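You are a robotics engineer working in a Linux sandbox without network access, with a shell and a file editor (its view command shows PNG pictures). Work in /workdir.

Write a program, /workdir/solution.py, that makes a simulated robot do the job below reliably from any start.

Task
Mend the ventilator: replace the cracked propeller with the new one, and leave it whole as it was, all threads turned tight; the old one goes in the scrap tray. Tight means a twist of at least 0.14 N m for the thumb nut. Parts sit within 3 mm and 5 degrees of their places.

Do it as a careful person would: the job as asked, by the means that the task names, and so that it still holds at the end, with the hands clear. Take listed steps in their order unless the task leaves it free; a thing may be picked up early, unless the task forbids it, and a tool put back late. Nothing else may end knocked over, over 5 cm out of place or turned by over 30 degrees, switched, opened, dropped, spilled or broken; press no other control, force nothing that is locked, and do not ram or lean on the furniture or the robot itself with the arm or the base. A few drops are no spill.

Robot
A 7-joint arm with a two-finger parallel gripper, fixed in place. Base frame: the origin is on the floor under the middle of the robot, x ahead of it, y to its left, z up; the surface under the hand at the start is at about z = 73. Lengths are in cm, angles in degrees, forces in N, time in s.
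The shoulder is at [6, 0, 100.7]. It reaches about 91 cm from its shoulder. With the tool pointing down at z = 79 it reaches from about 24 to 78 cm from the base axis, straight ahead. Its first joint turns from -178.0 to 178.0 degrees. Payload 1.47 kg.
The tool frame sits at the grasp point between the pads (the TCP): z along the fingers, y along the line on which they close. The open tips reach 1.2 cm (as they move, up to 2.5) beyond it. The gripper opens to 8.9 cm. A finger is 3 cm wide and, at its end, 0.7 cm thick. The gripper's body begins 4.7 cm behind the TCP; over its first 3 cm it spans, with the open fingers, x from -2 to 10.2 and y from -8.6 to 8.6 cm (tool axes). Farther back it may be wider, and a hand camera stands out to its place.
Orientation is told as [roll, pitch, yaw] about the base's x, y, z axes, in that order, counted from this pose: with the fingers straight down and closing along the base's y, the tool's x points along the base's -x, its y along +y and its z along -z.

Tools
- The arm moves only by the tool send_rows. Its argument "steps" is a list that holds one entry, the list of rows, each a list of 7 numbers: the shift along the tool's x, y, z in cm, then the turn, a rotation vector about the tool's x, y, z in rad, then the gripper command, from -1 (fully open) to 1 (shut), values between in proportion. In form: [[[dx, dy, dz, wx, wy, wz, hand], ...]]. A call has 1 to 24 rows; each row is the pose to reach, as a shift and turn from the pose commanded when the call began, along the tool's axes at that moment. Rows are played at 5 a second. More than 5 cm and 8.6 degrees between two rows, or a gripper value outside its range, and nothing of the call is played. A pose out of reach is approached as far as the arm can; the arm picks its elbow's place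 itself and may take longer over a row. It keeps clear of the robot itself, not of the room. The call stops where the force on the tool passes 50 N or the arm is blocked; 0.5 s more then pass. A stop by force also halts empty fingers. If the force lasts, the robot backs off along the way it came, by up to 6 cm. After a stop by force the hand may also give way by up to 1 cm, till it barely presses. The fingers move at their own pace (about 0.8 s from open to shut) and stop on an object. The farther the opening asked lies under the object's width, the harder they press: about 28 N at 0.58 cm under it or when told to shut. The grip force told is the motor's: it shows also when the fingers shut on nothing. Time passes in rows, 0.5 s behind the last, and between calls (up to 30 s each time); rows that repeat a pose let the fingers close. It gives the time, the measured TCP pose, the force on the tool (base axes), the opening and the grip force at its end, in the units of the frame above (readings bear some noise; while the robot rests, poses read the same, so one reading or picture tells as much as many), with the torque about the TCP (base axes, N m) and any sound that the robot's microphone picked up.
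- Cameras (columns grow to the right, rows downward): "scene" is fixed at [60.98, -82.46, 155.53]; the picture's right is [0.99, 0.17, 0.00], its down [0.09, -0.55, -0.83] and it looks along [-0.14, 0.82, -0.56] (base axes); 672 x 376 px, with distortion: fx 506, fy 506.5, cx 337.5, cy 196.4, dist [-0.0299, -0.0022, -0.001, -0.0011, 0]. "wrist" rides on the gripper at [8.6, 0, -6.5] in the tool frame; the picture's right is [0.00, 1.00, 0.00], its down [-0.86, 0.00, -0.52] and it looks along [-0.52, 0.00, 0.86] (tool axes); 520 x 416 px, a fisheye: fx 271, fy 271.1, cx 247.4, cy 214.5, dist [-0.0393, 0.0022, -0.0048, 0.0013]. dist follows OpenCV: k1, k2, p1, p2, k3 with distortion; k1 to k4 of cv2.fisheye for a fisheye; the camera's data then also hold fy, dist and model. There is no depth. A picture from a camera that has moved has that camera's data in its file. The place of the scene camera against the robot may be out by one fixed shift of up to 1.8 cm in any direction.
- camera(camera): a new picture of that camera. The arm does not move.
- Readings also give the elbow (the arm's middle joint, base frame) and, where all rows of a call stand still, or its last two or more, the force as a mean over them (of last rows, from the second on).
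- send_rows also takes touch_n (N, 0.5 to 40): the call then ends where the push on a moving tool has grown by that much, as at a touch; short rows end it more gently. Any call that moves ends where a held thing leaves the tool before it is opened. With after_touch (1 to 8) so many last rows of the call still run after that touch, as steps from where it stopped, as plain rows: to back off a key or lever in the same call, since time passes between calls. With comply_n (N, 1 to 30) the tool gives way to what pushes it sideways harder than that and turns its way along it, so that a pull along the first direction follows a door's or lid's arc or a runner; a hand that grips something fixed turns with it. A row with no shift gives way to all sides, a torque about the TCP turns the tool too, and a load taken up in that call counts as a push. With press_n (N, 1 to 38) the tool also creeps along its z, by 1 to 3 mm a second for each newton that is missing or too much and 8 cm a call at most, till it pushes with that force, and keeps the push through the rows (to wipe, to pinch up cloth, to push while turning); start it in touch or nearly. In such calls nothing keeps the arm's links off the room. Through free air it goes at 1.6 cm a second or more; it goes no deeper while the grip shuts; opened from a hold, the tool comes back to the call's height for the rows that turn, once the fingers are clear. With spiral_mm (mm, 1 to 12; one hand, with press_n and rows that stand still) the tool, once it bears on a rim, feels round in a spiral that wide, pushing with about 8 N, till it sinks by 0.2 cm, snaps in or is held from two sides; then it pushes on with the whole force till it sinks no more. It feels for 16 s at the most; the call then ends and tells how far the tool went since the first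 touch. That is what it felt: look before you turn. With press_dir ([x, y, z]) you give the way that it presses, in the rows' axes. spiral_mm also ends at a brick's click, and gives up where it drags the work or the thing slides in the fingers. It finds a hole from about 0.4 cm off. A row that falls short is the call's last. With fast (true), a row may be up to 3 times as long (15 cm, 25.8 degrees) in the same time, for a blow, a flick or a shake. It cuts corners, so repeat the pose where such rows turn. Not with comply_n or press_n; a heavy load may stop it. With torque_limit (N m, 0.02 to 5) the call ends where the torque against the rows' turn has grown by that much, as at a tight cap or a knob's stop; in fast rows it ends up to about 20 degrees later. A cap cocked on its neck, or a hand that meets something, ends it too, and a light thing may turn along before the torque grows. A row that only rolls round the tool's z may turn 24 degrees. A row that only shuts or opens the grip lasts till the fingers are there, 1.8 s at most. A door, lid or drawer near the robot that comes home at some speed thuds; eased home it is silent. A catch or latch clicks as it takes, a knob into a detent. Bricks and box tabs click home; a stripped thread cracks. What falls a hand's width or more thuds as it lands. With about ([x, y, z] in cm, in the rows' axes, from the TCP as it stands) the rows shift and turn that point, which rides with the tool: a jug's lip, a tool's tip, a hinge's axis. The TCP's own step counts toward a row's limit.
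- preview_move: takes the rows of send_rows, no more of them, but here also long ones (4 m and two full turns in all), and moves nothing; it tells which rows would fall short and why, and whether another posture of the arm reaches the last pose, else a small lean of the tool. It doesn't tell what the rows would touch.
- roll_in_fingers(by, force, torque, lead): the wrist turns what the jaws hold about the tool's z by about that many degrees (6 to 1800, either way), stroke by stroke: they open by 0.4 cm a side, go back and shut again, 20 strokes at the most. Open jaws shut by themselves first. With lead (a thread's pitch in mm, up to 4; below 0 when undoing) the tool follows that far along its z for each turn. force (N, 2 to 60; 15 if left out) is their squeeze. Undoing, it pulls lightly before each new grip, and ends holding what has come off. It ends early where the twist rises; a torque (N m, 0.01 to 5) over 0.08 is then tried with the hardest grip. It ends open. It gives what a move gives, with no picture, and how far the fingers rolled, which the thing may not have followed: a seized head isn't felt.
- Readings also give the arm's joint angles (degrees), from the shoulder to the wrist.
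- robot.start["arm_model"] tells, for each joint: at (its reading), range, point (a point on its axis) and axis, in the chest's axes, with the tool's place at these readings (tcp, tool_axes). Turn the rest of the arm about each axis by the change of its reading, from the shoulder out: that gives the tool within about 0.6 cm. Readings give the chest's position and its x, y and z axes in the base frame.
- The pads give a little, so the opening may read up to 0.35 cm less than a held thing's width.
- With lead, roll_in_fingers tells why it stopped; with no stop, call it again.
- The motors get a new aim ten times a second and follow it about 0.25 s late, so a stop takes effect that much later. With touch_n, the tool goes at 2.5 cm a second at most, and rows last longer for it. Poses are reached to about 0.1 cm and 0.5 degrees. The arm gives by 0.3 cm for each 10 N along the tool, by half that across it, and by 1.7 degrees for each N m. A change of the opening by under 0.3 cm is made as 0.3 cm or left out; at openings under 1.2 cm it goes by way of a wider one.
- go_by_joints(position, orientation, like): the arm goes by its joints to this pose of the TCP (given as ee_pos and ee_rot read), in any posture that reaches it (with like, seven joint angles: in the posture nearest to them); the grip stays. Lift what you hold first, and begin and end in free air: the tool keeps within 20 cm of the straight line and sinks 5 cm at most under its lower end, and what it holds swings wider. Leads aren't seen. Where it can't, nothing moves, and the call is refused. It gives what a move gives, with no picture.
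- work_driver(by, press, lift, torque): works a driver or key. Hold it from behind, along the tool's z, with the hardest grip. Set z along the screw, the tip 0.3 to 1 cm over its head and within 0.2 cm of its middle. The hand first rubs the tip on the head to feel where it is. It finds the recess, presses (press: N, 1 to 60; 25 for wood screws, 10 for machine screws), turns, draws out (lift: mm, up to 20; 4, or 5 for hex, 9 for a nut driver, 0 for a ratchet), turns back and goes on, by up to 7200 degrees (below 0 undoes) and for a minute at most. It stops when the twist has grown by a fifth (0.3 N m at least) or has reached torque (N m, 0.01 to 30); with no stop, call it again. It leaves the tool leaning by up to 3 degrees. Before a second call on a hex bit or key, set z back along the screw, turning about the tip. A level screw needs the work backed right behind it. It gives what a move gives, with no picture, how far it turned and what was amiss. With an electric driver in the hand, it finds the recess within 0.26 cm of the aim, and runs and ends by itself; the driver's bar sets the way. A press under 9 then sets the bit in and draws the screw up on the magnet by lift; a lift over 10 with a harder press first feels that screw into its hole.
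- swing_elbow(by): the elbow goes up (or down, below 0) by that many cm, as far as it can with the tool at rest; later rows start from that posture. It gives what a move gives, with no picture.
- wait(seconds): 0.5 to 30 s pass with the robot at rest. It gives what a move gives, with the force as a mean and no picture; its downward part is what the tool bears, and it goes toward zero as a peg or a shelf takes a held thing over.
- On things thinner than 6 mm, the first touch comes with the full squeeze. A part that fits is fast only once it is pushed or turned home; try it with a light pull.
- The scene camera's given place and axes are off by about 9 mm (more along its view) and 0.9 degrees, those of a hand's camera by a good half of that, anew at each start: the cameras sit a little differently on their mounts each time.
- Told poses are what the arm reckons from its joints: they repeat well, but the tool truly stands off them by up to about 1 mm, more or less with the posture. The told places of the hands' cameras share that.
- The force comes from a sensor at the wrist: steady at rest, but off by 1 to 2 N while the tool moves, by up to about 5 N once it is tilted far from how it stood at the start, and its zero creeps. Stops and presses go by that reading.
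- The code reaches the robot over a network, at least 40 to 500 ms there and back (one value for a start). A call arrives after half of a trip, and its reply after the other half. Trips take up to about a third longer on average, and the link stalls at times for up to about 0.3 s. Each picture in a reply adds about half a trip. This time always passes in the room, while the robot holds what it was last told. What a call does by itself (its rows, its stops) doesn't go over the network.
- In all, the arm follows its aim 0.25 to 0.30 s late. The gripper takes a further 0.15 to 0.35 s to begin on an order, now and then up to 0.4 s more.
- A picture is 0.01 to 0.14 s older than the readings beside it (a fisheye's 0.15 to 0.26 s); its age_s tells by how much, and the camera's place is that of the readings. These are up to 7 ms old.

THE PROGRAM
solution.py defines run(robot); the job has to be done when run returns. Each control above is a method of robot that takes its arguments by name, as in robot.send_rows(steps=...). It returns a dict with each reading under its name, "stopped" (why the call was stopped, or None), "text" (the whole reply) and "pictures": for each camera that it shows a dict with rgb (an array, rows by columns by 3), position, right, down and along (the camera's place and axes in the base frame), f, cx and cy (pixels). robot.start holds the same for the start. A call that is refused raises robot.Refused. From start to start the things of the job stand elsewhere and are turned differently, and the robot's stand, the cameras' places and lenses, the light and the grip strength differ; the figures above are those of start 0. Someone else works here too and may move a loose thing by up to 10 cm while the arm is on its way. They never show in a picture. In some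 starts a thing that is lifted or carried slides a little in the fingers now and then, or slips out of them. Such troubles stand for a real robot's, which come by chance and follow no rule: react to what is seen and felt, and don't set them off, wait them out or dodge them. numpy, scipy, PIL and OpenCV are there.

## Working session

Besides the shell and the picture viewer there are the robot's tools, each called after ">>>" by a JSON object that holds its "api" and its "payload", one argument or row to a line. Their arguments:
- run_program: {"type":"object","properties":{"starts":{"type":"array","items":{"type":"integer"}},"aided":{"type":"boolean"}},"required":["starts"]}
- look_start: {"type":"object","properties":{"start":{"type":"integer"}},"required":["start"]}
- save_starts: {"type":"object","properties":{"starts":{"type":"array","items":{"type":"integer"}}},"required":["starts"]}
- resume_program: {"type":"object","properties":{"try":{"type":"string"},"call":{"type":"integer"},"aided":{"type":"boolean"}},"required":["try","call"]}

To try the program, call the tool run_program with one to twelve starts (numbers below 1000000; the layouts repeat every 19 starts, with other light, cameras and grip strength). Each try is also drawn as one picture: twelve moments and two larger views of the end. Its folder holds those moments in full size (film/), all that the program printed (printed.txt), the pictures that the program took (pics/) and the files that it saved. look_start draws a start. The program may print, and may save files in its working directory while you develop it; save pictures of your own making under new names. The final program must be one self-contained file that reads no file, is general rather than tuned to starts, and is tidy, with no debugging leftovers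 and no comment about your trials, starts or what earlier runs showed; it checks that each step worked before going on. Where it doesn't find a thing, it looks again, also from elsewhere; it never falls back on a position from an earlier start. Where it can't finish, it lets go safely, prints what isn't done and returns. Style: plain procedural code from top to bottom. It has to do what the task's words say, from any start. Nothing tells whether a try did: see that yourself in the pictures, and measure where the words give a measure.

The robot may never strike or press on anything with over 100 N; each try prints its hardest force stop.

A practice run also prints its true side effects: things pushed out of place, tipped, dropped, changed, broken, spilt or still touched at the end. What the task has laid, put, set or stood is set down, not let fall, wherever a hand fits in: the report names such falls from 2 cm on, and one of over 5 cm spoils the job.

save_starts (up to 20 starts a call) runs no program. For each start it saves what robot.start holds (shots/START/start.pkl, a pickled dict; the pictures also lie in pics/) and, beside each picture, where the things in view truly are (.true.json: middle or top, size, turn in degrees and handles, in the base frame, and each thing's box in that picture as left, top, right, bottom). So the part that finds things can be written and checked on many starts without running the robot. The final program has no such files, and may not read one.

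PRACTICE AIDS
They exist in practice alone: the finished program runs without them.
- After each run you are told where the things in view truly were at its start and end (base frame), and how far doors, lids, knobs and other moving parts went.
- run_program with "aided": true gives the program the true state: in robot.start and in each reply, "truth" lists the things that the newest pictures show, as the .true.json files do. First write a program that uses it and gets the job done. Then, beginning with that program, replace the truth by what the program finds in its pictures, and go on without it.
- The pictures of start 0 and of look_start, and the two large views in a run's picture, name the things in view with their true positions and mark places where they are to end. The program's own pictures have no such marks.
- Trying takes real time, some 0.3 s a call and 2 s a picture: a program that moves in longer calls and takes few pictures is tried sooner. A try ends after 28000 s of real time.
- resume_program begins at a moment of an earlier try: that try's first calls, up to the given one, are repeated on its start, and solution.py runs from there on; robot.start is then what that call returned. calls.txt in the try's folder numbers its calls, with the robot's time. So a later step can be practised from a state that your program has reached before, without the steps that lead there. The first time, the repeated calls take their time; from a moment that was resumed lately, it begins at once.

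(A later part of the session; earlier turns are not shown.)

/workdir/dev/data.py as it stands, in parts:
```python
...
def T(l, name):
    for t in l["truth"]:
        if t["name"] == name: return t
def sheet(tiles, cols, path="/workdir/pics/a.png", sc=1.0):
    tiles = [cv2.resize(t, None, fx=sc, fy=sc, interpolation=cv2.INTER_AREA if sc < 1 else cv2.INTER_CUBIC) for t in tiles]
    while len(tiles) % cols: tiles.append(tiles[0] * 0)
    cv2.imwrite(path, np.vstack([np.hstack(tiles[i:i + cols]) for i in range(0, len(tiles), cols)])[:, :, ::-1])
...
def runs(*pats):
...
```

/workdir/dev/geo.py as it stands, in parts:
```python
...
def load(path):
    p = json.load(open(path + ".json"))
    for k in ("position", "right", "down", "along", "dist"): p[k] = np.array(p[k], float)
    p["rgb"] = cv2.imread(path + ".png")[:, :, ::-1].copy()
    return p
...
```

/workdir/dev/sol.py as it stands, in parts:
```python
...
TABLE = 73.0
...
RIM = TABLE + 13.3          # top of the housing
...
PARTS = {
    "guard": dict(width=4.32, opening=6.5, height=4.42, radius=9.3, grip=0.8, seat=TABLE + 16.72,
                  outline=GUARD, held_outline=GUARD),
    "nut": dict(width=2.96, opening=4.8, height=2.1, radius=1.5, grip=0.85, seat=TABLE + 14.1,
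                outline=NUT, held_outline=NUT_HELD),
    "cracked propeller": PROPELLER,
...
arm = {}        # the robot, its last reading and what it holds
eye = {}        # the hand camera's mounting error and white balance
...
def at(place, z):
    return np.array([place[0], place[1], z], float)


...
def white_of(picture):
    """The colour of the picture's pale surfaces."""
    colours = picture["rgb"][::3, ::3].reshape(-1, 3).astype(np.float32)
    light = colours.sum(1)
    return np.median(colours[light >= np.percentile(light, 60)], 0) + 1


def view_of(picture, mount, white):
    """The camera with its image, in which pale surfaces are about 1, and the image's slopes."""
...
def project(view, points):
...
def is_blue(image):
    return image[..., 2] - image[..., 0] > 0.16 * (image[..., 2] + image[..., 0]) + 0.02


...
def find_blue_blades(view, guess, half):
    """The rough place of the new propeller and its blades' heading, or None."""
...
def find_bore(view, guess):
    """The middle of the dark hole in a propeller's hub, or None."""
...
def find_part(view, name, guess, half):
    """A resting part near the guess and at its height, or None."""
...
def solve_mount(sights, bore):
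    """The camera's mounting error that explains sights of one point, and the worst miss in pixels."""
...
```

```bash
cd /workdir; for s in 0 3; do echo == $s; grep -n "screw_on\|fit_guard\|withdraw" runs/015_start$s/trace.txt | grep -v CAM | tail -n 32 | sed -e 's/put_nut_on\///; s/handle\///; s/put_guard_on\///; s/^[0-9]*://' | cut -c1-330; done
```

```text
== 0
154 t457.9 fit_nut/screw_on/roll/move  {'n': 2, 'd': [-0.09, -0.0, -0.18]} -> [51.18, 29.35, 88.64] [0.1, 0.4, 3.0] F[0.1, -0.6, -0.6] T[0.08, 0.0, 0.0] g4.36 j7=-139.5 
155 t500.9 fit_nut/screw_on/roll roll_in_fingers {'by': 720, 'force': 25, 'lead': 1.25, 'torque': 0.25} -> [51.15, 29.36, 88.36] [0.7, -0.3, -177.2] F[0.32, -0.62, -0.36] T[0.09, 0.02, 0.0] g4.44 j7=33.6 fingers rolled: 720.0 | strokes: 5
156 t502.2 fit_nut/screw_on/roll/move  {'n': 2, 'd': [0.01, 0.04, -0.09]} -> [51.14, 29.34, 88.45] [0.1, 0.1, -177.2] F[0.0, 0.0, -0.5] T[-0.01, -0.01, 0.0] g4.44 j7=33.3 
157 t555.2 fit_nut/screw_on/roll roll_in_fingers {'by': 720, 'force': 25, 'lead': 1.25, 'torque': 0.25} -> [51.16, 29.36, 88.27] [-0.4, 0.5, -177.5] F[0.1, -1.12, -0.25] T[0.1, 0.01, 0.0] g4.44 j7=33.4 fingers rolled: 720.0 | strokes: 6
158 t556.5 fit_nut/screw_on/roll/move  {'n': 2, 'd': [0.0, 0.04, 0.07]} -> [51.18, 29.34, 88.18] [0.2, 0.1, -177.5] F[-0.1, -0.8, -0.3] T[0.12, -0.03, 0.0] g4.44 j7=33.6 
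159 t609.8 fit_nut/screw_on/roll roll_in_fingers {'by': 720, 'force': 25, 'lead': 1.25, 'torque': 0.25} -> [51.13, 29.33, 87.97] [0.4, 0.5, -177.8] F[-0.08, -0.45, -0.35] T[0.04, -0.02, 0.01] g4.44 j7=34.4 fingers rolled: 720.0 | strokes: 6
160 t611.1 fit_nut/screw_on/roll/move  {'n': 2, 'd': [0.04, 0.01, 0.02]} -> [51.15, 29.36, 87.89] [-0.1, 0.0, -177.8] F[0.4, -0.7, -0.5] T[0.1, 0.04, 0.01] g4.44 j7=33.7 
161 t623.9 fit_nut/screw_on/roll roll_in_fingers {'by': 720, 'force': 25, 'lead': 1.25, 'torque': 0.25} -> [51.15, 29.34, 87.89] [0.0, 0.0, 174.5] F[0.3, -0.47, -0.48] T[0.08, 0.05, 0.01] g4.36 j7=41.1 fingers rolled: 1.0 | strokes: 2 | stopped: the twist at the wrist rose to the torque asked for
162 t625.2 fit_nut/screw_on/move  {'n': 2, 'd': [0.02, 0.02, -0.06]} -> [51.18, 29.32, 87.98] [0.0, 0.0, 174.5] F[0.1, -0.4, -0.5] T[0.06, 0.0, 0.01] g4.4 j7=41.1 
163 t627.4 fit_nut/screw_on/set_fingers/stay  {'n': 1, 'd': [0.0, 0.0, 0.0]} -> [51.19, 29.32, 87.95] [0.0, 0.1, 174.5] F[0.04, -0.66, -0.58] T[0.06, 0.02, 0.01] g2.96 j7=41.1 
164 t628.7 fit_nut/screw_on  {'n': 2, 'd': [0.0, 0.0, 0.0]} -> [51.19, 29.32, 87.95] [0.0, 0.1, 174.5] F[-0.2, -1.0, -0.6] T[0.06, 0.02, 0.01] g2.96 j7=41.1 
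165 t630.1 fit_nut/screw_on  {'n': 2, 'd': [0.0, 0.0, 0.0]} -> [51.19, 29.32, 87.95] [0.0, 0.1, 174.4] F[0.1, -1.0, -0.7] T[0.09, 0.02, 0.21] g2.96 j7=41.2 
166 t631.4 fit_nut/screw_on  {'n': 2, 'd': [0.0, 0.0, 0.0]} -> [51.19, 29.32, 87.95] [0.1, 0.1, 173.7] F[0.0, -0.9, -0.3] T[0.09, 0.0, 0.23] g2.96 j7=42.0 
186 t664.5 fit_guard/line_up/travel/move  {'n': 9, 'd': [-22.53, 4.4, 0.01]} -> [51.17, 29.23, 93.94] [0.1, 0.1, -54.6] F[-0.4, -0.4, -1.3] T[0.05, -0.06, 0.01] g4.32 j7=-91.0 
188 t666.9 fit_guard/line_up/move  {'n': 2, 'd': [0.04, 0.08, 1.35]} -> [51.23, 29.33, 92.63] [0.1, 0.1, -55.1] F[0.3, -0.4, -1.0] T[0.05, 0.03, 0.01] g4.32 j7=-90.4 
190 t671.3 fit_guard/lower_on/move  {'touch_n': 2.5, 'n': 16, 'd': [-0.01, -0.03, 2.84]} -> [51.28, 29.26, 90.71] [0.0, 0.0, -55.1] F[0.1, -1.0, -1.5] T[-0.02, 0.01, 0.01] g4.32 j7=-90.3 stopped in row 12: the force on the tool changed by as much as was asked; the commanded pose now lies on the row's line, as far along as the to
191 t673.7 fit_guard/stay  {'press_n': 8, 'comply_n': 3, 'n': 8, 'd': [0.0, 0.0, 0.0]} -> [51.27, 29.25, 90.65] [0.2, 0.0, -55.1] F[-1.56, -3.01, 6.09] T[-0.06, 0.11, 0.01] g4.32 j7=-90.3 
192 t676.2 fit_guard/stay  {'press_n': 16, 'comply_n': 3, 'n': 8, 'd': [0.0, 0.0, 0.0]} -> [51.28, 29.25, 90.64] [0.2, -0.2, -55.1] F[-2.09, -2.86, 13.81] T[-0.06, 0.16, 0.02] g4.32 j7=-90.0 
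193 t678.7 fit_guard/stay  {'press_n': 24, 'comply_n': 3, 'n': 8, 'd': [0.0, 0.0, 0.0]} -> [51.27, 29.24, 90.62] [0.6, -0.3, -55.1] F[-2.52, -2.79, 21.88] T[-0.1, 0.21, 0.01] g4.32 j7=-90.0 
194 t681.3 fit_guard/stay  {'press_n': 30, 'comply_n': 3, 'n': 8, 'd': [0.0, 0.0, 0.0]} -> [51.27, 29.2, 90.49] [1.1, -0.1, -54.9] F[-2.78, -2.47, 27.49] T[0.04, 0.08, -0.01] g4.32 j7=-90.4 
195 t683.8 fit_guard/stay  {'press_n': 34, 'comply_n': 3, 'n': 8, 'd': [0.0, 0.0, 0.0]} -> [51.24, 29.21, 90.37] [0.7, -0.3, -54.8] F[-2.76, -2.28, 32.16] T[-0.09, 0.19, -0.03] g4.32 j7=-90.2 heard: snap
196 t686.2 fit_guard/ease_off/stay  {'press_n': 1, 'comply_n': 2, 'n': 8, 'd': [0.0, 0.0, 0.0]} -> [51.23, 29.2, 90.38] [0.7, -0.2, -54.8] F[4.13, 2.07, 6.06] T[0.03, 0.13, -0.02] g4.32 j7=-90.3 
197 t688.8 fit_guard/ease_off/stay  {'press_n': 1, 'comply_n': 2, 'n': 8, 'd': [0.0, 0.0, 0.0]} -> [51.23, 29.2, 90.38] [0.7, -0.2, -54.8] F[1.32, 1.15, 0.57] T[0.08, 0.07, 0.01] g4.32 j7=-90.3 
198 t690.5 fit_guard/let_go/set_fingers/stay  {'n': 1, 'd': [0.0, 0.0, 0.0]} -> [51.23, 29.2, 90.37] [0.7, -0.2, -54.8] F[0.35, -0.46, -0.39] T[0.08, 0.03, 0.0] g6.52 j7=-90.3 
199 t692.2 fit_guard/let_go/move  {'n': 4, 'd': [-0.01, 0.03, -2.5]} -> [51.2, 29.2, 92.85] [0.2, -0.5, -54.8] F[0.2, -0.1, -0.3] T[-0.01, 0.03, 0.01] g6.52 j7=-90.3 
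200 t693.4 fit_guard/let_go/rise/move  {'n': 2, 'd': [-0.01, 0.0, -1.15]} -> [51.19, 29.17, 93.99] [-0.1, 0.2, -54.8] F[0.0, -0.3, -0.3] T[0.03, -0.02, 0.0] g6.52 j7=-91.0 
202 t696.3 withdraw/move  {'n': 6, 'd': [0.54, -11.8, -14.99]} -> [41.33, 22.7, 109.02] [0.1, 0.1, -57.3] F[-0.2, -0.2, -0.2] T[0.01, -0.04, 0.02] g6.52 j7=-91.5 
== 3
150 t423.4 fit_nut/screw_on/roll/move  {'n': 2, 'd': [0.01, 0.07, 0.0]} -> [53.87, 32.63, 88.72] [0.0, 0.2, 3.9] F[-0.3, 0.2, -0.2] T[-0.04, -0.04, 0.0] g4.37 j7=-135.5 
151 t465.9 fit_nut/screw_on/roll roll_in_fingers {'by': 720, 'force': 25, 'lead': 1.25, 'torque': 0.25} -> [53.77, 32.52, 88.51] [-0.1, -0.4, -176.2] F[-0.28, 0.34, -0.2] T[-0.05, -0.04, -0.01] g4.44 j7=33.3 fingers rolled: 720.0 | strokes: 5
152 t467.0 fit_nut/screw_on/roll/move  {'n': 2, 'd': [0.07, -0.07, 0.06]} -> [53.87, 32.61, 88.5] [-0.1, -0.4, -176.2] F[-0.2, 0.1, -0.4] T[-0.02, -0.02, -0.01] g4.44 j7=33.3 
153 t520.1 fit_nut/screw_on/roll roll_in_fingers {'by': 720, 'force': 25, 'lead': 1.25, 'torque': 0.25} -> [53.82, 32.52, 88.22] [-0.1, -0.6, -176.4] F[-0.31, 0.01, -0.21] T[0.0, -0.04, -0.01] g4.44 j7=33.2 fingers rolled: 720.0 | strokes: 6
154 t521.1 fit_nut/screw_on/roll/move  {'n': 2, 'd': [0.02, -0.08, 0.02]} -> [53.82, 32.62, 88.22] [-0.1, -0.1, -176.4] F[-0.4, 0.1, -0.3] T[-0.02, -0.05, -0.01] g4.44 j7=33.5 
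155 t582.5 fit_nut/screw_on/roll roll_in_fingers {'by': 720, 'force': 25, 'lead': 1.25, 'torque': 0.25} -> [53.78, 32.52, 88.08] [0.5, 0.6, -177.0] F[-0.02, 0.26, -0.27] T[-0.03, -0.01, 0.0] g4.44 j7=34.9 fingers rolled: 673.0 | strokes: 7 | stopped: the twist at the wrist rose to the torque asked for
156 t583.5 fit_nut/screw_on/move  {'n': 2, 'd': [0.06, -0.07, 0.13]} -> [53.79, 32.64, 87.99] [-0.1, 0.2, -177.1] F[-0.2, 0.0, -0.1] T[0.0, -0.03, -0.01] g4.44 j7=34.3 
157 t585.0 fit_nut/screw_on/set_fingers/stay  {'n': 1, 'd': [0.0, 0.0, 0.0]} -> [53.79, 32.53, 88.0] [0.1, 0.1, -177.1] F[-0.66, -1.19, 0.23] T[-0.07, 0.0, 0.0] g2.96 j7=34.3 
158 t586.1 fit_nut/screw_on  {'n': 2, 'd': [0.0, 0.0, 0.0]} -> [53.79, 32.53, 88.0] [0.0, 0.1, -177.3] F[-1.7, -3.2, 1.9] T[0.06, 0.0, 0.18] g2.96 j7=34.5 
159 t587.1 fit_nut/screw_on  {'n': 2, 'd': [0.0, 0.0, 0.0]} -> [53.79, 32.53, 88.0] [-0.1, 0.2, -177.5] F[-1.8, -3.1, 1.9] T[0.05, -0.02, 0.18] g2.96 j7=34.7 
160 t588.2 fit_nut/screw_on  {'n': 2, 'd': [0.0, 0.0, 0.0]} -> [53.79, 32.53, 88.0] [-0.2, 0.2, -178.2] F[-1.5, -2.9, 2.2] T[0.01, -0.02, 0.18] g2.96 j7=35.3 
161 t589.2 fit_nut/screw_on  {'n': 2, 'd': [0.0, 0.0, 0.0]} -> [53.79, 32.53, 88.0] [-0.2, 0.2, -178.9] F[-1.6, -2.9, 2.0] T[0.02, -0.04, 0.17] g2.96 j7=35.9 
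162 t590.3 fit_nut/screw_on  {'n': 2, 'd': [0.0, 0.0, 0.0]} -> [53.79, 32.53, 88.0] [-0.2, 0.2, -179.1] F[-1.9, -3.3, 2.4] T[0.01, -0.02, 0.24] g2.96 j7=36.1 
181 t616.2 fit_guard/line_up/travel/move  {'n': 16, 'd': [43.21, 0.62, -0.14]} -> [53.94, 32.59, 94.08] [0.2, 0.1, -55.0] F[-0.4, 0.3, -1.0] T[-0.05, -0.04, -0.01] g4.33 j7=-83.6 
183 t618.0 fit_guard/line_up/move  {'n': 2, 'd': [0.16, -0.12, 1.43]} -> [53.81, 32.72, 92.61] [0.1, 0.1, -55.0] F[-0.2, 0.0, -1.0] T[0.0, -0.02, -0.01] g4.33 j7=-83.1 
184 t619.1 fit_guard/line_up/move  {'n': 2, 'd': [-0.02, -0.08, -0.04]} -> [53.68, 32.6, 92.71] [-0.2, -0.4, -55.5] F[-0.4, 0.2, -1.1] T[-0.03, -0.05, -0.01] g4.33 j7=-82.4 
185 t620.2 fit_guard/line_up/move  {'n': 2, 'd': [0.0, 0.09, 0.06]} -> [53.78, 32.7, 92.62] [0.1, 0.1, -55.0] F[-0.2, 0.3, -1.0] T[-0.04, -0.02, -0.01] g4.33 j7=-83.1 
187 t623.9 fit_guard/lower_on/move  {'touch_n': 2.5, 'n': 15, 'd': [-0.03, -0.05, 2.77]} -> [53.8, 32.61, 90.71] [0.2, 0.1, -55.0] F[-0.8, -0.3, -0.3] T[-0.01, -0.06, -0.02] g4.33 j7=-82.8 stopped in row 11: the force on the tool changed by as much as was asked; the commanded pose now lies on the row's line, as far along as the 
188 t626.1 fit_guard/stay  {'press_n': 8, 'comply_n': 3, 'n': 8, 'd': [0.0, 0.0, 0.0]} -> [53.79, 32.61, 90.68] [0.4, 0.0, -55.1] F[-2.07, -1.89, 6.03] T[-0.08, 0.03, -0.02] g4.33 j7=-82.7 
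189 t628.4 fit_guard/stay  {'press_n': 16, 'comply_n': 3, 'n': 8, 'd': [0.0, 0.0, 0.0]} -> [53.79, 32.61, 90.67] [0.4, 0.0, -55.0] F[-2.89, -2.12, 13.75] T[-0.09, 0.08, -0.02] g4.33 j7=-82.7 
190 t630.7 fit_guard/stay  {'press_n': 24, 'comply_n': 3, 'n': 8, 'd': [0.0, 0.0, 0.0]} -> [53.76, 32.59, 90.65] [0.7, -0.2, -55.1] F[-2.68, -1.87, 21.72] T[-0.19, 0.15, -0.01] g4.33 j7=-82.5 
191 t632.9 fit_guard/stay  {'press_n': 30, 'comply_n': 3, 'n': 8, 'd': [0.0, 0.0, 0.0]} -> [53.74, 32.55, 90.5] [0.9, -0.2, -55.0] F[-2.85, -2.22, 27.72] T[-0.2, 0.17, 0.01] g4.37 j7=-82.5 heard: snap
192 t635.2 fit_guard/ease_off/stay  {'press_n': 1, 'comply_n': 2, 'n': 8, 'd': [0.0, 0.0, 0.0]} -> [53.73, 32.55, 90.5] [0.9, -0.1, -55.0] F[3.12, 2.87, 5.27] T[-0.15, 0.22, -0.03] g4.37 j7=-82.7 
193 t636.5 fit_guard/let_go/set_fingers/stay  {'n': 1, 'd': [0.0, 0.0, 0.0]} -> [53.68, 32.54, 90.41] [1.3, 0.0, -55.0] F[0.12, 0.42, 0.65] T[-0.02, -0.03, -0.01] g6.51 j7=-82.8 
194 t637.9 fit_guard/let_go/move  {'n': 4, 'd': [-0.0, 0.06, -2.5]} -> [53.69, 32.52, 92.94] [0.1, -0.2, -55.0] F[-0.2, 0.3, -0.4] T[-0.05, -0.01, -0.01] g6.51 j7=-83.2 
195 t639.0 fit_guard/let_go/rise/move  {'n': 2, 'd': [-0.0, 0.0, -1.06]} -> [53.65, 32.49, 93.95] [-0.3, 0.1, -55.0] F[-0.3, 0.1, -0.4] T[-0.02, -0.03, -0.01] g6.51 j7=-83.6 
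197 t641.3 withdraw/move  {'n': 7, 'd': [0.22, -15.76, -14.97]} -> [40.69, 23.63, 108.98] [0.0, 0.0, -55.5] F[-0.3, 0.1, -0.4] T[-0.02, -0.04, -0.01] g6.51 j7=-94.9 
```

>>> {"api": "run_program", "payload": {
  "starts": [20,21,23,24,25,26,27,28,29,31,35,36],
  "aided": true
}}

```text
start 20: the program ran to its end; ended at 659 s after 222 calls; force stops 0; side effects: none; picture: runs/016_start20/film.png
truly, at the start (base frame, cm): ventilator middle [50.2, 24.9, 79.6], turned -47.0 degrees; new propeller middle [76.8, 13.0, 74.6], turned -132.0 degrees; thumb nut middle [50.2, 24.9, 86.1], turned -47.0 degrees; wire guard middle [50.2, 24.9, 87.5], turned -47.0 degrees; cracked propeller middle [50.2, 24.9, 83.4], turned -47.0 degrees; scrap top [25.2, 43.2, 73.4], turned -42.0 degrees; scrap tray middle [25.2, 43.2, 74.2], turned -42.0 degrees; ventilator leaflet middle [62.0, 51.5, 86.3], turned -62.0 degrees
truly, at the end (base frame, cm): ventilator middle [50.2, 24.9, 79.6], turned -47.0 degrees; new propeller middle [50.2, 24.8, 83.4], turned -143.0 degrees; thumb nut middle [50.2, 24.9, 86.1], turned 14.0 degrees; wire guard middle [50.2, 24.9, 87.5], turned -47.0 degrees; cracked propeller middle [25.2, 43.2, 75.0], turned 34.0 degrees; scrap top [25.2, 43.2, 73.4], turned -42.0 degrees
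The cracked propeller is not in the fingers; looking for it.
The ventilator is mended.

start 21: the program ran to its end; ended at 677 s after 200 calls; force stops 0; side effects: none; picture: runs/016_start21/film.png
truly, at the start (base frame, cm): ventilator middle [43.2, 28.9, 79.6], turned -49.0 degrees; new propeller middle [68.7, 15.2, 74.6], turned -94.0 degrees; thumb nut middle [43.2, 28.9, 86.1], turned -49.0 degrees; wire guard middle [43.2, 28.9, 87.5], turned -49.0 degrees; cracked propeller middle [43.2, 28.9, 83.4], turned -49.0 degrees; scrap top [20.0, 43.8, 73.4], turned -52.0 degrees
truly, at the end (base frame, cm): ventilator middle [43.2, 28.9, 79.6], turned -49.0 degrees; new propeller middle [43.2, 28.9, 83.4], turned -144.0 degrees; thumb nut middle [43.2, 28.9, 86.1], turned -168.0 degrees; wire guard middle [43.2, 28.9, 87.5], turned -43.0 degrees; cracked propeller middle [19.8, 43.9, 75.0], turned 41.0 degrees; scrap top [20.0, 43.8, 73.4], turned -52.0 degrees; scrap tray middle [20.0, 43.8, 74.2], turned -52.0 degrees
The ventilator is mended.

start 23: the program ran to its end; ended at 615 s after 194 calls; force stops 0; side effects: none; picture: runs/016_start23/film.png
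truly, at the start (base frame, cm): ventilator middle [47.6, 36.7, 79.6], turned -71.0 degrees; new propeller middle [68.0, 16.3, 74.6], turned 124.0 degrees; thumb nut middle [47.6, 36.7, 86.1], turned -71.0 degrees; wire guard middle [47.6, 36.7, 87.5], turned -71.0 degrees; cracked propeller middle [47.6, 36.7, 83.4], turned -71.0 degrees; scrap top [23.9, 50.0, 73.4], turned -52.0 degrees
truly, at the end (base frame, cm): ventilator middle [47.6, 36.7, 79.6], turned -71.0 degrees; new propeller middle [47.5, 36.7, 83.4], turned -167.0 degrees; thumb nut middle [47.6, 36.7, 86.1], turned -20.0 degrees; wire guard middle [47.6, 36.7, 87.5], turned -71.0 degrees; cracked propeller middle [24.0, 50.1, 75.0], turned -46.0 degrees; scrap top [23.9, 50.0, 73.4], turned -52.0 degrees; scrap tray middle [23.9, 50.0, 74.2], turned -52.0 degrees
The ventilator is mended.

start 24: the program ran to its end; ended at 403 s after 145 calls; force stops 0; side effects: none; picture: runs/016_start24/film.png
truly, at the start (base frame, cm): ventilator middle [58.1, 41.6, 79.6], turned -47.0 degrees; new propeller middle [66.8, 8.7, 74.6], turned -34.0 degrees; thumb nut middle [58.1, 41.6, 86.1], turned -47.0 degrees; wire guard middle [58.1, 41.6, 87.5], turned -47.0 degrees; cracked propeller middle [58.1, 41.6, 83.4], turned -47.0 degrees; scrap top [28.5, 47.6, 73.4], turned -31.0 degrees; scrap tray middle [28.5, 47.6, 74.2], turned -31.0 degrees
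truly, at the end (base frame, cm): ventilator middle [58.1, 41.6, 79.6], turned -47.0 degrees; new propeller middle [66.8, 8.7, 74.6], turned -34.0 degrees; thumb nut middle [36.8, 28.2, 74.0], turned -13.0 degrees; wire guard middle [51.1, 20.3, 75.2], turned -32.0 degrees; cracked propeller middle [28.5, 47.7, 75.0], turned 36.0 degrees
Stopped: the fingers do not get round the new propeller. Not done: fit the new propeller, screw the nut on tight, snap the guard on

start 25: the program ran to its end; ended at 609 s after 195 calls; force stops 0; side effects: none; picture: runs/016_start25/film.png
truly, at the start (base frame, cm): ventilator middle [52.8, 39.4, 79.6], turned -41.0 degrees; new propeller middle [67.0, 20.1, 74.6], turned -141.0 degrees; thumb nut middle [52.8, 39.4, 86.1], turned -41.0 degrees; wire guard middle [52.8, 39.4, 87.5], turned -41.0 degrees; cracked propeller middle [52.8, 39.4, 83.4], turned -41.0 degrees; scrap top [30.5, 59.9, 73.4], turned -55.0 degrees
truly, at the end (base frame, cm): ventilator middle [52.8, 39.3, 79.6], turned -41.0 degrees; new propeller middle [52.7, 39.3, 83.4], turned -136.0 degrees; thumb nut middle [52.8, 39.3, 86.1], turned 23.0 degrees; wire guard middle [52.8, 39.3, 87.5], turned -40.0 degrees; cracked propeller middle [29.9, 59.7, 75.0], turned 43.0 degrees; scrap top [30.5, 59.9, 73.4], turned -55.0 degrees
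The ventilator is mended.

start 26: the program ran to its end; ended at 635 s after 192 calls; force stops 0; side effects: none; picture: runs/016_start26/film.png
truly, at the start (base frame, cm): ventilator middle [46.3, 33.2, 79.6], turned -46.0 degrees; new propeller middle [55.4, 7.8, 74.6], turned -171.0 degrees; thumb nut middle [46.3, 33.2, 86.1], turned -46.0 degrees; wire guard middle [46.3, 33.2, 87.5], turned -46.0 degrees; cracked propeller middle [46.3, 33.2, 83.4], turned -46.0 degrees; scrap top [25.7, 47.9, 73.4], turned -23.0 degrees
truly, at the end (base frame, cm): ventilator middle [46.2, 33.2, 79.6], turned -46.0 degrees; new propeller middle [46.2, 33.2, 83.4], turned 131.0 degrees; thumb nut middle [46.2, 33.2, 86.1], turned 18.0 degrees; wire guard middle [46.2, 33.2, 87.5], turned -46.0 degrees; cracked propeller middle [25.5, 47.8, 75.0], turned 42.0 degrees; scrap top [25.7, 47.9, 73.4], turned -23.0 degrees; scrap tray middle [25.7, 47.9, 74.2], turned -23.0 degrees
The ventilator is mended.

start 27: the program ran to its end; ended at 598 s after 195 calls; force stops 0; side effects: none; picture: runs/016_start27/film.png
truly, at the start (base frame, cm): ventilator middle [55.9, 41.4, 79.6], turned -43.0 degrees; new propeller middle [69.3, 18.6, 74.6], turned -164.0 degrees; thumb nut middle [55.9, 41.4, 86.1], turned -43.0 degrees; wire guard middle [55.9, 41.4, 87.5], turned -43.0 degrees; cracked propeller middle [55.9, 41.4, 83.4], turned -43.0 degrees; scrap top [32.1, 53.1, 73.4], turned -58.0 degrees; scrap tray middle [32.1, 53.1, 74.2], turned -58.0 degrees
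truly, at the end (base frame, cm): ventilator middle [55.9, 41.4, 79.6], turned -43.0 degrees; new propeller middle [55.8, 41.5, 83.4], turned 131.0 degrees; thumb nut middle [55.9, 41.4, 86.1], turned 18.0 degrees; wire guard middle [55.9, 41.4, 87.5], turned -42.0 degrees; cracked propeller middle [32.0, 53.1, 75.0], turned 39.0 degrees; scrap top [32.1, 53.1, 73.4], turned -58.0 degrees; scrap tray middle [32.1, 53.1, 74.2], turned -58.0 degrees
The ventilator is mended.

start 28: the program ran to its end; ended at 689 s after 196 calls; force stops 0; side effects: none; picture: runs/016_start28/film.png
truly, at the start (base frame, cm): ventilator middle [46.9, 45.2, 79.6], turned -57.0 degrees; new propeller middle [66.4, 21.3, 74.6], turned -170.0 degrees; thumb nut middle [46.9, 45.2, 86.1], turned -57.0 degrees; wire guard middle [46.9, 45.2, 87.5], turned -57.0 degrees; cracked propeller middle [46.9, 45.2, 83.4], turned -57.0 degrees; scrap top [17.6, 57.9, 73.4], turned -67.0 degrees
truly, at the end (base frame, cm): ventilator middle [46.9, 45.2, 79.6], turned -57.0 degrees; new propeller middle [46.9, 45.3, 83.4], turned -153.0 degrees; thumb nut middle [46.9, 45.2, 86.1], turned 3.0 degrees; wire guard middle [46.9, 45.2, 87.5], turned -57.0 degrees; cracked propeller middle [17.6, 58.0, 75.0], turned -36.0 degrees; scrap top [17.6, 57.9, 73.4], turned -67.0 degrees
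The ventilator is mended.

start 29: the program ran to its end; ended at 770 s after 244 calls; force stops 0; side effects: none; picture: runs/016_start29/film.png
truly, at the start (base frame, cm): ventilator middle [45.2, 29.0, 79.6], turned -48.0 degrees; new propeller middle [64.5, 12.4, 74.6], turned 80.0 degrees; thumb nut middle [45.2, 29.0, 86.1], turned -48.0 degrees; wire guard middle [45.2, 29.0, 87.5], turned -48.0 degrees; cracked propeller middle [45.2, 29.0, 83.4], turned -48.0 degrees; scrap top [23.3, 44.7, 73.4], turned -27.0 degrees; scrap tray middle [23.3, 44.7, 74.2], turned -27.0 degrees
truly, at the end (base frame, cm): ventilator middle [45.2, 29.0, 79.6], turned -49.0 degrees; new propeller middle [45.2, 29.0, 83.4], turned 34.0 degrees; thumb nut middle [45.2, 29.0, 86.1], turned 14.0 degrees; wire guard middle [45.2, 29.0, 87.5], turned -46.0 degrees; cracked propeller middle [23.3, 44.8, 75.0], turned 44.0 degrees; scrap top [23.3, 44.7, 73.4], turned -27.0 degrees; scrap tray middle [23.3, 44.7, 74.2], turned -27.0 degrees
The guard is not in the fingers; looking for it.
The ventilator is mended.

start 31: the program ran to its end; ended at 661 s after 204 calls; force stops 0; side effects: none; picture: runs/016_start31/film.png
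truly, at the start (base frame, cm): ventilator middle [44.2, 35.0, 79.6], turned -40.0 degrees; new propeller middle [60.1, 13.1, 74.6], turned 92.0 degrees; thumb nut middle [44.2, 35.0, 86.1], turned -40.0 degrees; wire guard middle [44.2, 35.0, 87.5], turned -40.0 degrees; cracked propeller middle [44.2, 35.0, 83.4], turned -40.0 degrees; scrap top [25.5, 52.1, 73.4], turned -47.0 degrees; scrap tray middle [25.5, 52.1, 74.2], turned -47.0 degrees
truly, at the end (base frame, cm): ventilator middle [44.3, 34.9, 79.6], turned -40.0 degrees; new propeller middle [44.2, 34.9, 83.4], turned 37.0 degrees; thumb nut middle [44.3, 34.9, 86.1], turned 11.0 degrees; wire guard middle [44.3, 34.9, 87.5], turned -40.0 degrees; cracked propeller middle [25.6, 52.2, 75.0], turned 36.0 degrees; scrap top [25.5, 52.1, 73.4], turned -47.0 degrees; scrap tray middle [25.5, 52.1, 74.2], turned -47.0 degrees
The ventilator is mended.

start 35: the program ran to its end; ended at 624 s after 207 calls; force stops 0; side effects: none; picture: runs/016_start35/film.png
truly, at the start (base frame, cm): ventilator middle [38.5, 39.5, 79.6], turned -57.0 degrees; new propeller middle [52.3, 19.0, 74.6], turned 126.0 degrees; thumb nut middle [38.5, 39.5, 86.1], turned -57.0 degrees; wire guard middle [38.5, 39.5, 87.5], turned -57.0 degrees; cracked propeller middle [38.5, 39.5, 83.4], turned -57.0 degrees; scrap top [22.9, 61.0, 73.4], turned -46.0 degrees; scrap tray middle [22.9, 61.0, 74.2], turned -46.0 degrees
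truly, at the end (base frame, cm): ventilator middle [38.5, 39.5, 79.6], turned -57.0 degrees; new propeller middle [38.5, 39.5, 83.4], turned 117.0 degrees; thumb nut middle [38.5, 39.5, 86.1], turned -10.0 degrees; wire guard middle [38.5, 39.5, 87.5], turned -57.0 degrees; cracked propeller middle [22.8, 61.0, 75.0], turned -41.0 degrees; scrap top [22.9, 61.0, 73.4], turned -46.0 degrees
The ventilator is mended.

start 36: the program ran to its end; ended at 716 s after 218 calls; force stops 0; side effects: none; picture: runs/016_start36/film.png
truly, at the start (base frame, cm): ventilator middle [52.3, 51.3, 79.6], turned -31.0 degrees; new propeller middle [74.7, 34.3, 74.6], turned 88.0 degrees; thumb nut middle [52.3, 51.3, 86.1], turned -31.0 degrees; wire guard middle [52.3, 51.3, 87.5], turned -31.0 degrees; cracked propeller middle [52.3, 51.3, 83.4], turned -31.0 degrees; scrap top [23.4, 57.9, 73.4], turned -52.0 degrees
truly, at the end (base frame, cm): ventilator middle [52.3, 51.3, 79.6], turned -31.0 degrees; new propeller middle [52.2, 51.3, 83.4], turned 52.0 degrees; thumb nut middle [52.3, 51.3, 86.1], turned 35.0 degrees; wire guard middle [52.3, 51.3, 87.5], turned -31.0 degrees; cracked propeller middle [23.3, 57.9, 75.0], turned 47.0 degrees; scrap top [23.4, 57.9, 73.4], turned -52.0 degrees
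The ventilator is mended.
```

```bash
cd /workdir; cat > dev/tr.sh <<'E'
#!/bin/sh
# usage: tr.sh run from to [width]
awk -v a=$2 -v b=$3 '$1>=a && $1<=b' /workdir/runs/$1/trace.txt | sed -e 's/put_new_propeller_on\///; s/put_nut_on\///; s/handle\///; s/put_guard_on\///; s/remove_guard\///; s/remove_nut\///; s/scrap_cracked_propeller\///; s/the force on the tool changed.*/TOUCH/; s/ventilator None[^;]*;//' | cut -c1-${4:-220}
E
chmod +x dev/tr.sh; dev/tr.sh 016_start24 103 145 200
```

```text
103 t350.9 take/approach/travel/move  {'n': 9, 'd': [-31.24, -13.65, -0.08]} -> [67.07, 8.63, 94.0] [-0.1, 0.1, -67.3] F[0.5, -0.5, -0.4] T[0.08, 0.06, 0.0] g5.6 j7=-99.2 
104 take/approach/locate/search/look CAM ventilator [58.1, 41.6, 79.6] -47.0 0; new [66.8, 8.7, 74.6] -34.0 0; thumb [36.8, 28.2, 74.0] -13.0 0; wire [51.1, 20.3, 75.2] -32.0 0; cracked [28.5, 47.7, 7
105 t352.6 take/approach/travel/move  {'n': 2, 'd': [0.1, -0.17, 0.0]} -> [66.87, 8.67, 93.98] [-0.1, 0.0, -68.8] F[0.3, -0.4, -0.2] T[0.07, 0.04, 0.0] g5.6 j7=-97.8 
106 t354.5 take/approach/move  {'n': 5, 'd': [-0.02, 0.02, 9.68]} -> [66.83, 8.67, 84.27] [-0.1, 0.0, -68.8] F[0.5, -0.6, -0.5] T[0.09, 0.06, 0.0] g5.6 j7=-96.5 
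107 take/approach/look CAM ventilator [58.1, 41.6, 79.6] -47.0 0; new [66.8, 8.7, 74.6] -34.0 0; thumb [36.8, 28.2, 74.0] -13.0 0; wire [51.1, 20.3, 75.2] -32.0 0; cracked [28.5, 47.7, 75.0] 36.0 0; s
108 t356.4 take/approach/move  {'n': 3, 'd': [-0.0, -0.0, -2.0]} -> [66.85, 8.65, 86.35] [0.0, 0.0, -69.3] F[0.3, -0.6, -0.5] T[0.11, 0.03, -0.01] g5.6 j7=-96.3 
109 t358.2 take/approach/travel/rise/move  {'n': 5, 'd': [0.0, 0.0, -7.65]} -> [66.86, 8.64, 93.95] [0.0, 0.0, -69.3] F[0.0, -0.7, -0.5] T[0.11, 0.0, 0.01] g5.6 j7=-97.2 
110 t359.4 take/approach/travel/move  {'n': 2, 'd': [0.01, 0.02, -0.05]} -> [66.83, 8.69, 94.02] [0.0, 0.0, -68.8] F[0.3, -0.8, -0.5] T[0.12, 0.03, 0.0] g5.6 j7=-97.7 
111 take/approach/locate/search/look CAM ventilator [58.1, 41.6, 79.6] -47.0 0; new [66.8, 8.7, 74.6] -34.0 0; thumb [36.8, 28.2, 74.0] -13.0 0; wire [51.1, 20.3, 75.2] -32.0 0; cracked [28.5, 47.7, 7
112 t361.2 take/approach/travel/move  {'n': 2, 'd': [-0.05, 0.01, 0.02]} -> [66.83, 8.69, 94.02] [0.0, 0.0, -68.8] F[0.1, -0.5, -0.3] T[0.07, 0.0, 0.0] g5.6 j7=-97.7 
113 t363.0 take/approach/move  {'n': 5, 'd': [-0.05, 0.01, 9.72]} -> [66.89, 8.65, 84.24] [0.0, 0.0, -68.7] F[0.2, -0.4, -0.5] T[0.08, 0.02, 0.0] g5.6 j7=-96.4 
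114 take/approach/look CAM ventilator [58.1, 41.6, 79.6] -47.0 0; new [66.8, 8.7, 74.6] -34.0 0; thumb [36.8, 28.2, 74.0] -13.0 0; wire [51.1, 20.3, 75.2] -32.0 0; cracked [28.5, 47.7, 75.0] 36.0 0; s
115 t364.9 take/approach/move  {'n': 3, 'd': [0.0, 0.0, -2.0]} -> [66.91, 8.63, 86.31] [0.0, 0.0, -68.8] F[0.2, -0.5, -0.6] T[0.08, 0.01, 0.01] g5.6 j7=-96.7 
116 t366.8 take/approach/travel/rise/move  {'n': 5, 'd': [0.0, 0.0, -7.69]} -> [66.92, 8.63, 93.96] [0.1, 0.0, -68.7] F[0.3, -0.6, -0.5] T[0.1, 0.03, 0.01] g5.6 j7=-97.7 
117 t368.0 take/approach/travel/move  {'n': 2, 'd': [0.04, -0.05, -0.04]} -> [66.82, 8.6, 94.04] [0.0, 0.0, -68.8] F[0.4, -0.4, -0.7] T[0.07, 0.04, 0.0] g5.6 j7=-97.7 
118 take/approach/locate/search/look CAM ventilator [58.1, 41.6, 79.6] -47.0 0; new [66.8, 8.7, 74.6] -34.0 0; thumb [36.8, 28.2, 74.0] -13.0 0; wire [51.1, 20.3, 75.2] -32.0 0; cracked [28.5, 47.7, 7
119 t369.8 take/approach/travel/move  {'n': 2, 'd': [-0.02, 0.07, 0.04]} -> [66.93, 8.61, 93.96] [0.0, 0.0, -68.8] F[0.4, -0.5, -0.5] T[0.09, 0.04, 0.0] g5.6 j7=-97.7 
120 t371.6 take/approach/move  {'n': 5, 'd': [0.01, -0.04, 9.66]} -> [66.82, 8.59, 84.3] [0.0, 0.0, -68.8] F[0.4, -0.4, -0.3] T[0.06, 0.05, 0.01] g5.6 j7=-96.4 
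121 take/approach/look CAM ventilator [58.1, 41.6, 79.6] -47.0 0; new [66.8, 8.7, 74.6] -34.0 0; thumb [36.8, 28.2, 74.0] -13.0 0; wire [51.1, 20.3, 75.2] -32.0 0; cracked [28.5, 47.7, 75.0] 36.0 0; s
122 t373.5 take/approach/move  {'n': 3, 'd': [0.0, 0.0, -2.0]} -> [66.87, 8.58, 86.29] [0.0, 0.0, -68.8] F[0.4, -0.2, -0.5] T[0.05, 0.04, -0.01] g5.6 j7=-96.7 
123 t375.4 take/approach/travel/rise/move  {'n': 5, 'd': [-0.0, -0.0, -7.71]} -> [66.85, 8.61, 94.02] [0.1, 0.0, -68.7] F[0.4, -0.5, -0.4] T[0.09, 0.05, 0.0] g5.6 j7=-97.7 
124 t376.6 take/approach/travel/move  {'n': 2, 'd': [-0.02, 0.03, 0.02]} -> [66.94, 8.61, 93.99] [0.0, 0.0, -68.8] F[0.5, -0.6, -0.6] T[0.1, 0.06, 0.01] g5.6 j7=-97.7 
125 take/approach/locate/search/look CAM ventilator [58.1, 41.6, 79.6] -47.0 0; new [66.8, 8.7, 74.6] -34.0 0; thumb [36.8, 28.2, 74.0] -13.0 0; wire [51.1, 20.3, 75.2] -32.0 0; cracked [28.5, 47.7, 7
126 t378.3 take/approach/travel/move  {'n': 2, 'd': [0.04, -0.08, -0.01]} -> [66.84, 8.62, 94.0] [0.0, 0.0, -68.8] F[0.3, -0.6, -0.4] T[0.1, 0.04, 0.01] g5.6 j7=-97.7 
127 t380.1 take/approach/move  {'n': 5, 'd': [-0.0, 0.01, 9.7]} -> [66.8, 8.57, 84.32] [0.0, 0.0, -68.8] F[0.6, -0.3, -0.6] T[0.06, 0.07, 0.01] g5.6 j7=-96.3 
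128 take/approach/look CAM ventilator [58.1, 41.6, 79.6] -47.0 0; new [66.8, 8.7, 74.6] -34.0 0; thumb [36.8, 28.2, 74.0] -13.0 0; wire [51.1, 20.3, 75.2] -32.0 0; cracked [28.5, 47.7, 75.0] 36.0 0; s
129 t382.0 take/approach/move  {'n': 3, 'd': [0.0, 0.0, -2.0]} -> [66.84, 8.63, 86.33] [0.0, 0.0, -68.8] F[0.6, -0.5, -0.5] T[0.08, 0.07, -0.01] g5.6 j7=-96.6 
130 t383.8 take/approach/travel/rise/move  {'n': 5, 'd': [0.0, 0.0, -7.67]} -> [66.82, 8.66, 93.95] [0.0, 0.0, -68.7] F[0.5, -0.7, -0.4] T[0.11, 0.07, 0.0] g5.6 j7=-97.6 
131 t385.1 take/approach/travel/move  {'n': 2, 'd': [-0.05, 0.02, -0.05]} -> [66.86, 8.54, 94.07] [0.0, 0.0, -69.3] F[0.5, -0.5, -0.4] T[0.09, 0.05, 0.0] g5.6 j7=-97.2 
132 take/approach/locate/search/look CAM ventilator [58.1, 41.6, 79.6] -47.0 0; new [66.8, 8.7, 74.6] -34.0 0; thumb [36.8, 28.2, 74.0] -13.0 0; wire [51.1, 20.3, 75.2] -32.0 0; cracked [28.5, 47.7, 7
133 t386.8 take/approach/travel/move  {'n': 2, 'd': [0.08, 0.07, 0.07]} -> [66.94, 8.66, 93.95] [0.0, 0.0, -68.7] F[0.4, -0.5, -0.5] T[0.08, 0.06, 0.0] g5.6 j7=-97.6 
134 t388.6 take/approach/move  {'n': 5, 'd': [0.0, -0.05, 9.65]} -> [66.84, 8.63, 84.31] [-0.2, 0.0, -69.3] F[0.4, -0.5, -0.2] T[0.09, 0.04, 0.0] g5.6 j7=-95.7 
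135 take/approach/look CAM ventilator [58.1, 41.6, 79.6] -47.0 0; new [66.8, 8.7, 74.6] -34.0 0; thumb [36.8, 28.2, 74.0] -13.0 0; wire [51.1, 20.3, 75.2] -32.0 0; cracked [28.5, 47.7, 75.0] 36.0 0; s
136 t390.5 take/approach/move  {'n': 3, 'd': [0.0, -0.01, -2.0]} -> [66.85, 8.67, 86.36] [-0.1, 0.0, -69.3] F[0.7, -0.7, -0.3] T[0.12, 0.09, 0.0] g5.6 j7=-96.0 
137 t392.4 take/approach/travel/rise/move  {'n': 5, 'd': [0.0, -0.01, -7.64]} -> [66.81, 8.66, 94.0] [0.2, -0.1, -69.3] F[0.5, -0.7, -0.5] T[0.11, 0.06, 0.01] g5.6 j7=-97.0 
138 t393.6 take/approach/travel/move  {'n': 2, 'd': [-0.05, 0.07, 0.0]} -> [66.89, 8.69, 93.95] [0.2, 0.0, -69.3] F[0.4, -0.4, -0.5] T[0.06, 0.04, 0.0] g5.6 j7=-97.0 
139 take/approach/locate/search/look CAM ventilator [58.1, 41.6, 79.6] -47.0 0; new [66.8, 8.7, 74.6] -34.0 0; thumb [36.8, 28.2, 74.0] -13.0 0; wire [51.1, 20.3, 75.2] -32.0 0; cracked [28.5, 47.7, 7
140 t395.3 take/approach/travel/move  {'n': 2, 'd': [-0.05, -0.01, -0.05]} -> [66.91, 8.58, 93.96] [-0.3, 0.1, -68.8] F[0.5, -0.4, -0.4] T[0.06, 0.06, -0.01] g5.6 j7=-97.6 
141 t397.1 take/approach/move  {'n': 5, 'd': [0.04, 0.06, 9.66]} -> [66.89, 8.67, 84.33] [-0.1, 0.0, -68.8] F[0.4, -0.7, -0.3] T[0.12, 0.05, 0.0] g5.6 j7=-96.1 
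142 take/approach/look CAM ventilator [58.1, 41.6, 79.6] -47.0 0; new [66.8, 8.7, 74.6] -34.0 0; thumb [36.8, 28.2, 74.0] -13.0 0; wire [51.1, 20.3, 75.2] -32.0 0; cracked [28.5, 47.7, 75.0] 36.0 0; s
143 t399.0 take/approach/move  {'n': 3, 'd': [-0.0, -0.0, -2.0]} -> [66.93, 8.6, 86.39] [-0.1, 0.0, -68.8] F[0.5, -0.5, -0.2] T[0.09, 0.06, 0.0] g5.6 j7=-96.5 
144 t400.9 withdraw/rise/move  {'n': 5, 'd': [-0.0, -0.01, -7.61]} -> [66.85, 8.67, 93.92] [0.2, -0.1, -68.8] F[0.3, -0.6, -0.5] T[0.11, 0.04, -0.01] g5.6 j7=-97.5 
145 t403.3 withdraw/move  {'n': 8, 'd': [4.39, -18.93, -15.15]} -> [47.54, 5.89, 109.01] [0.2, -0.1, -82.0] F[0.5, -0.3, -0.5] T[0.06, 0.05, -0.01] g5.6 j7=-93.0 
```

```bash
cd /workdir; ls runs/016_start24/pics | tail -30 | tr '\n' ' '; cat dev/data.py
```

```text
102_wrist.json 102_wrist.png 111_wrist.json 111_wrist.png 121_wrist.json 121_wrist.png 124_wrist.json 124_wrist.png 127_wrist.json 127_wrist.png 132_wrist.json 132_wrist.png 135_wrist.json 135_wrist.png 139_wrist.json 139_wrist.png 142_wrist.json 142_wrist.png 146_wrist.json 146_wrist.png 150_wrist.json 150_wrist.png 154_wrist.json 154_wrist.png 157_wrist.json 157_wrist.png 161_wrist.json 161_wrist.png 164_wrist.json 164_wrist.png import pickle, glob, numpy as np, cv2
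def logs(*pats):
    out = {}
    for pat in pats:
        for d in glob.glob(f"/workdir/runs/{pat}_start*"):
            try: out[int(d.split("start")[1])] = pickle.load(open(d + "/log.pkl", "rb"))
            except FileNotFoundError: pass
    return dict(sorted(out.items()))
def T(l, name):
    for t in l["truth"]:
        if t["name"] == name: return t
def sheet(tiles, cols, path="/workdir/pics/a.png", sc=1.0):
    tiles = [cv2.resize(t, None, fx=sc, fy=sc, interpolation=cv2.INTER_AREA if sc < 1 else cv2.INTER_CUBIC) for t in tiles]
    while len(tiles) % cols: tiles.append(tiles[0] * 0)
    cv2.imwrite(path, np.vstack([np.hstack(tiles[i:i + cols]) for i in range(0, len(tiles), cols)])[:, :, ::-1])
def label(im, s):
    im = np.ascontiguousarray(im); cv2.putText(im, str(s), (5, 20), 0, 0.7, (0, 255, 0), 2); return im
import json
from scipy.spatial.transform import Rotation as _Rot
class Entry(dict):
    def __missing__(self, k):
        if k == "pic":
            base = self["file"]
            p = json.load(open(base + ".json"))
            for q in ("position", "right", "down", "along", "dist"): p[q] = np.array(p[q], float)
            p["rgb"] = cv2.imread(base + ".png")[:, :, ::-1].copy()
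            return p
        raise KeyError(k)
def runs(*pats):
    out = {}
    for pat in pats:
        for d in sorted(glob.glob(f"/workdir/runs/{pat}_start*"), key=lambda d: int(d.split("start")[1])):
            try: L = [Entry(l, dir=d) for l in pickle.load(open(d + "/log.pkl", "rb"))]
            except FileNotFoundError: continue
            files = sorted(glob.glob(d + "/pics/*_wrist.png"), key=lambda f: int(f.split("/")[-1].split("_")[0]))[1:]
            for l, f in zip(L, files): l["file"] = f[:-4]
            for l in L:
                l["p"] = np.array(l["pos"], float); l["R"] = _Rot.from_euler("xyz", l["rot"], degrees=True).as_matrix() @ np.diag([-1.0, 1, -1])
            out[d.split("/")[-1]] = L
    return out
```

```bash
cd /workdir; cat > dev/lab.py <<'E'
import sys, pickle, os; sys.path.insert(0, '/workdir/dev')
import numpy as np, cv2, sol
from sol import *
from data import *
arm['shoulder'] = np.array([6, 0, 100.7])
def top_of(l, name):
    t = T(l, {'guard': 'wire guard', 'nut': 'thumb nut', 'housing': 'ventilator'}.get(name, name))
    if t is None: return None
    c = np.array(t['centre'], float)
    if name == 'housing': return at(c, RIM)
    return at(c, c[2] + PARTS[name]['height'] / 2)
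_M = pickle.load(open('/workdir/dev/mcache.pkl', 'rb')) if os.path.exists('/workdir/dev/mcache.pkl') else {}
def setup(key, L):
    if key not in _M:
        white = white_of(L[0]['pic']); sights = []
        for l in L:
            if l['tag'].endswith('calibrate/look'):
                g = top_of(l, 'new propeller'); g[2] = TABLE + 3.2
                v = view_of(l['pic'], np.zeros(6), white); b = find_blue_blades(v, g, 4); bore = find_bore(v, b[0] if b else g)
                if bore is not None: sights.append((v['picture'], project(v, bore)))
        m, miss = solve_mount(sights[-10:], g); _M[key] = (m, white, miss, len(sights))
        pickle.dump(_M, open('/workdir/dev/mcache.pkl', 'wb'))
    eye['mount'], eye['white'] = _M[key][:2]
    return _M[key]
def V(l):
    arm['p'], arm['R'] = l['p'], l['R']
    return view_of(l['pic'], eye['mount'], eye['white'])
def N(L, n): return [l for l in L if l['n'] == n][0]
E
cat > /tmp/a.py <<'E'
from lab import *
R = runs('015', '016')
for k, L in R.items():
    m, w, miss, n = setup(k, L); print(k, np.round(m[:3], 2), np.round(np.degrees(m[3:]), 2), round(miss, 2), n)
L = R['016_start24']; setup('016_start24', L)
tiles = []
for n in (104, 107):
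    l = N(L, n); v = V(l); g = top_of(l, 'new propeller')
    print(find_blue_blades(v, g, 11), find_part(v, 'new propeller', g, 11))
    tiles.append(l['pic']['rgb']); tiles.append((is_blue(v['image'])[..., None] * np.ones(3) * 255).astype(np.uint8))
sheet(tiles, 2)
E
cd dev; PYTHONPATH=/workdir/dev python3 /tmp/a.py
```

```text
Traceback (most recent call last):
  File "/tmp/a.py", line 1, in <module>
    from lab import *
  File "/workdir/dev/lab.py", line 2, in <module>
    import numpy as np, cv2, sol
ModuleNotFoundError: No module named 'cv2'
```

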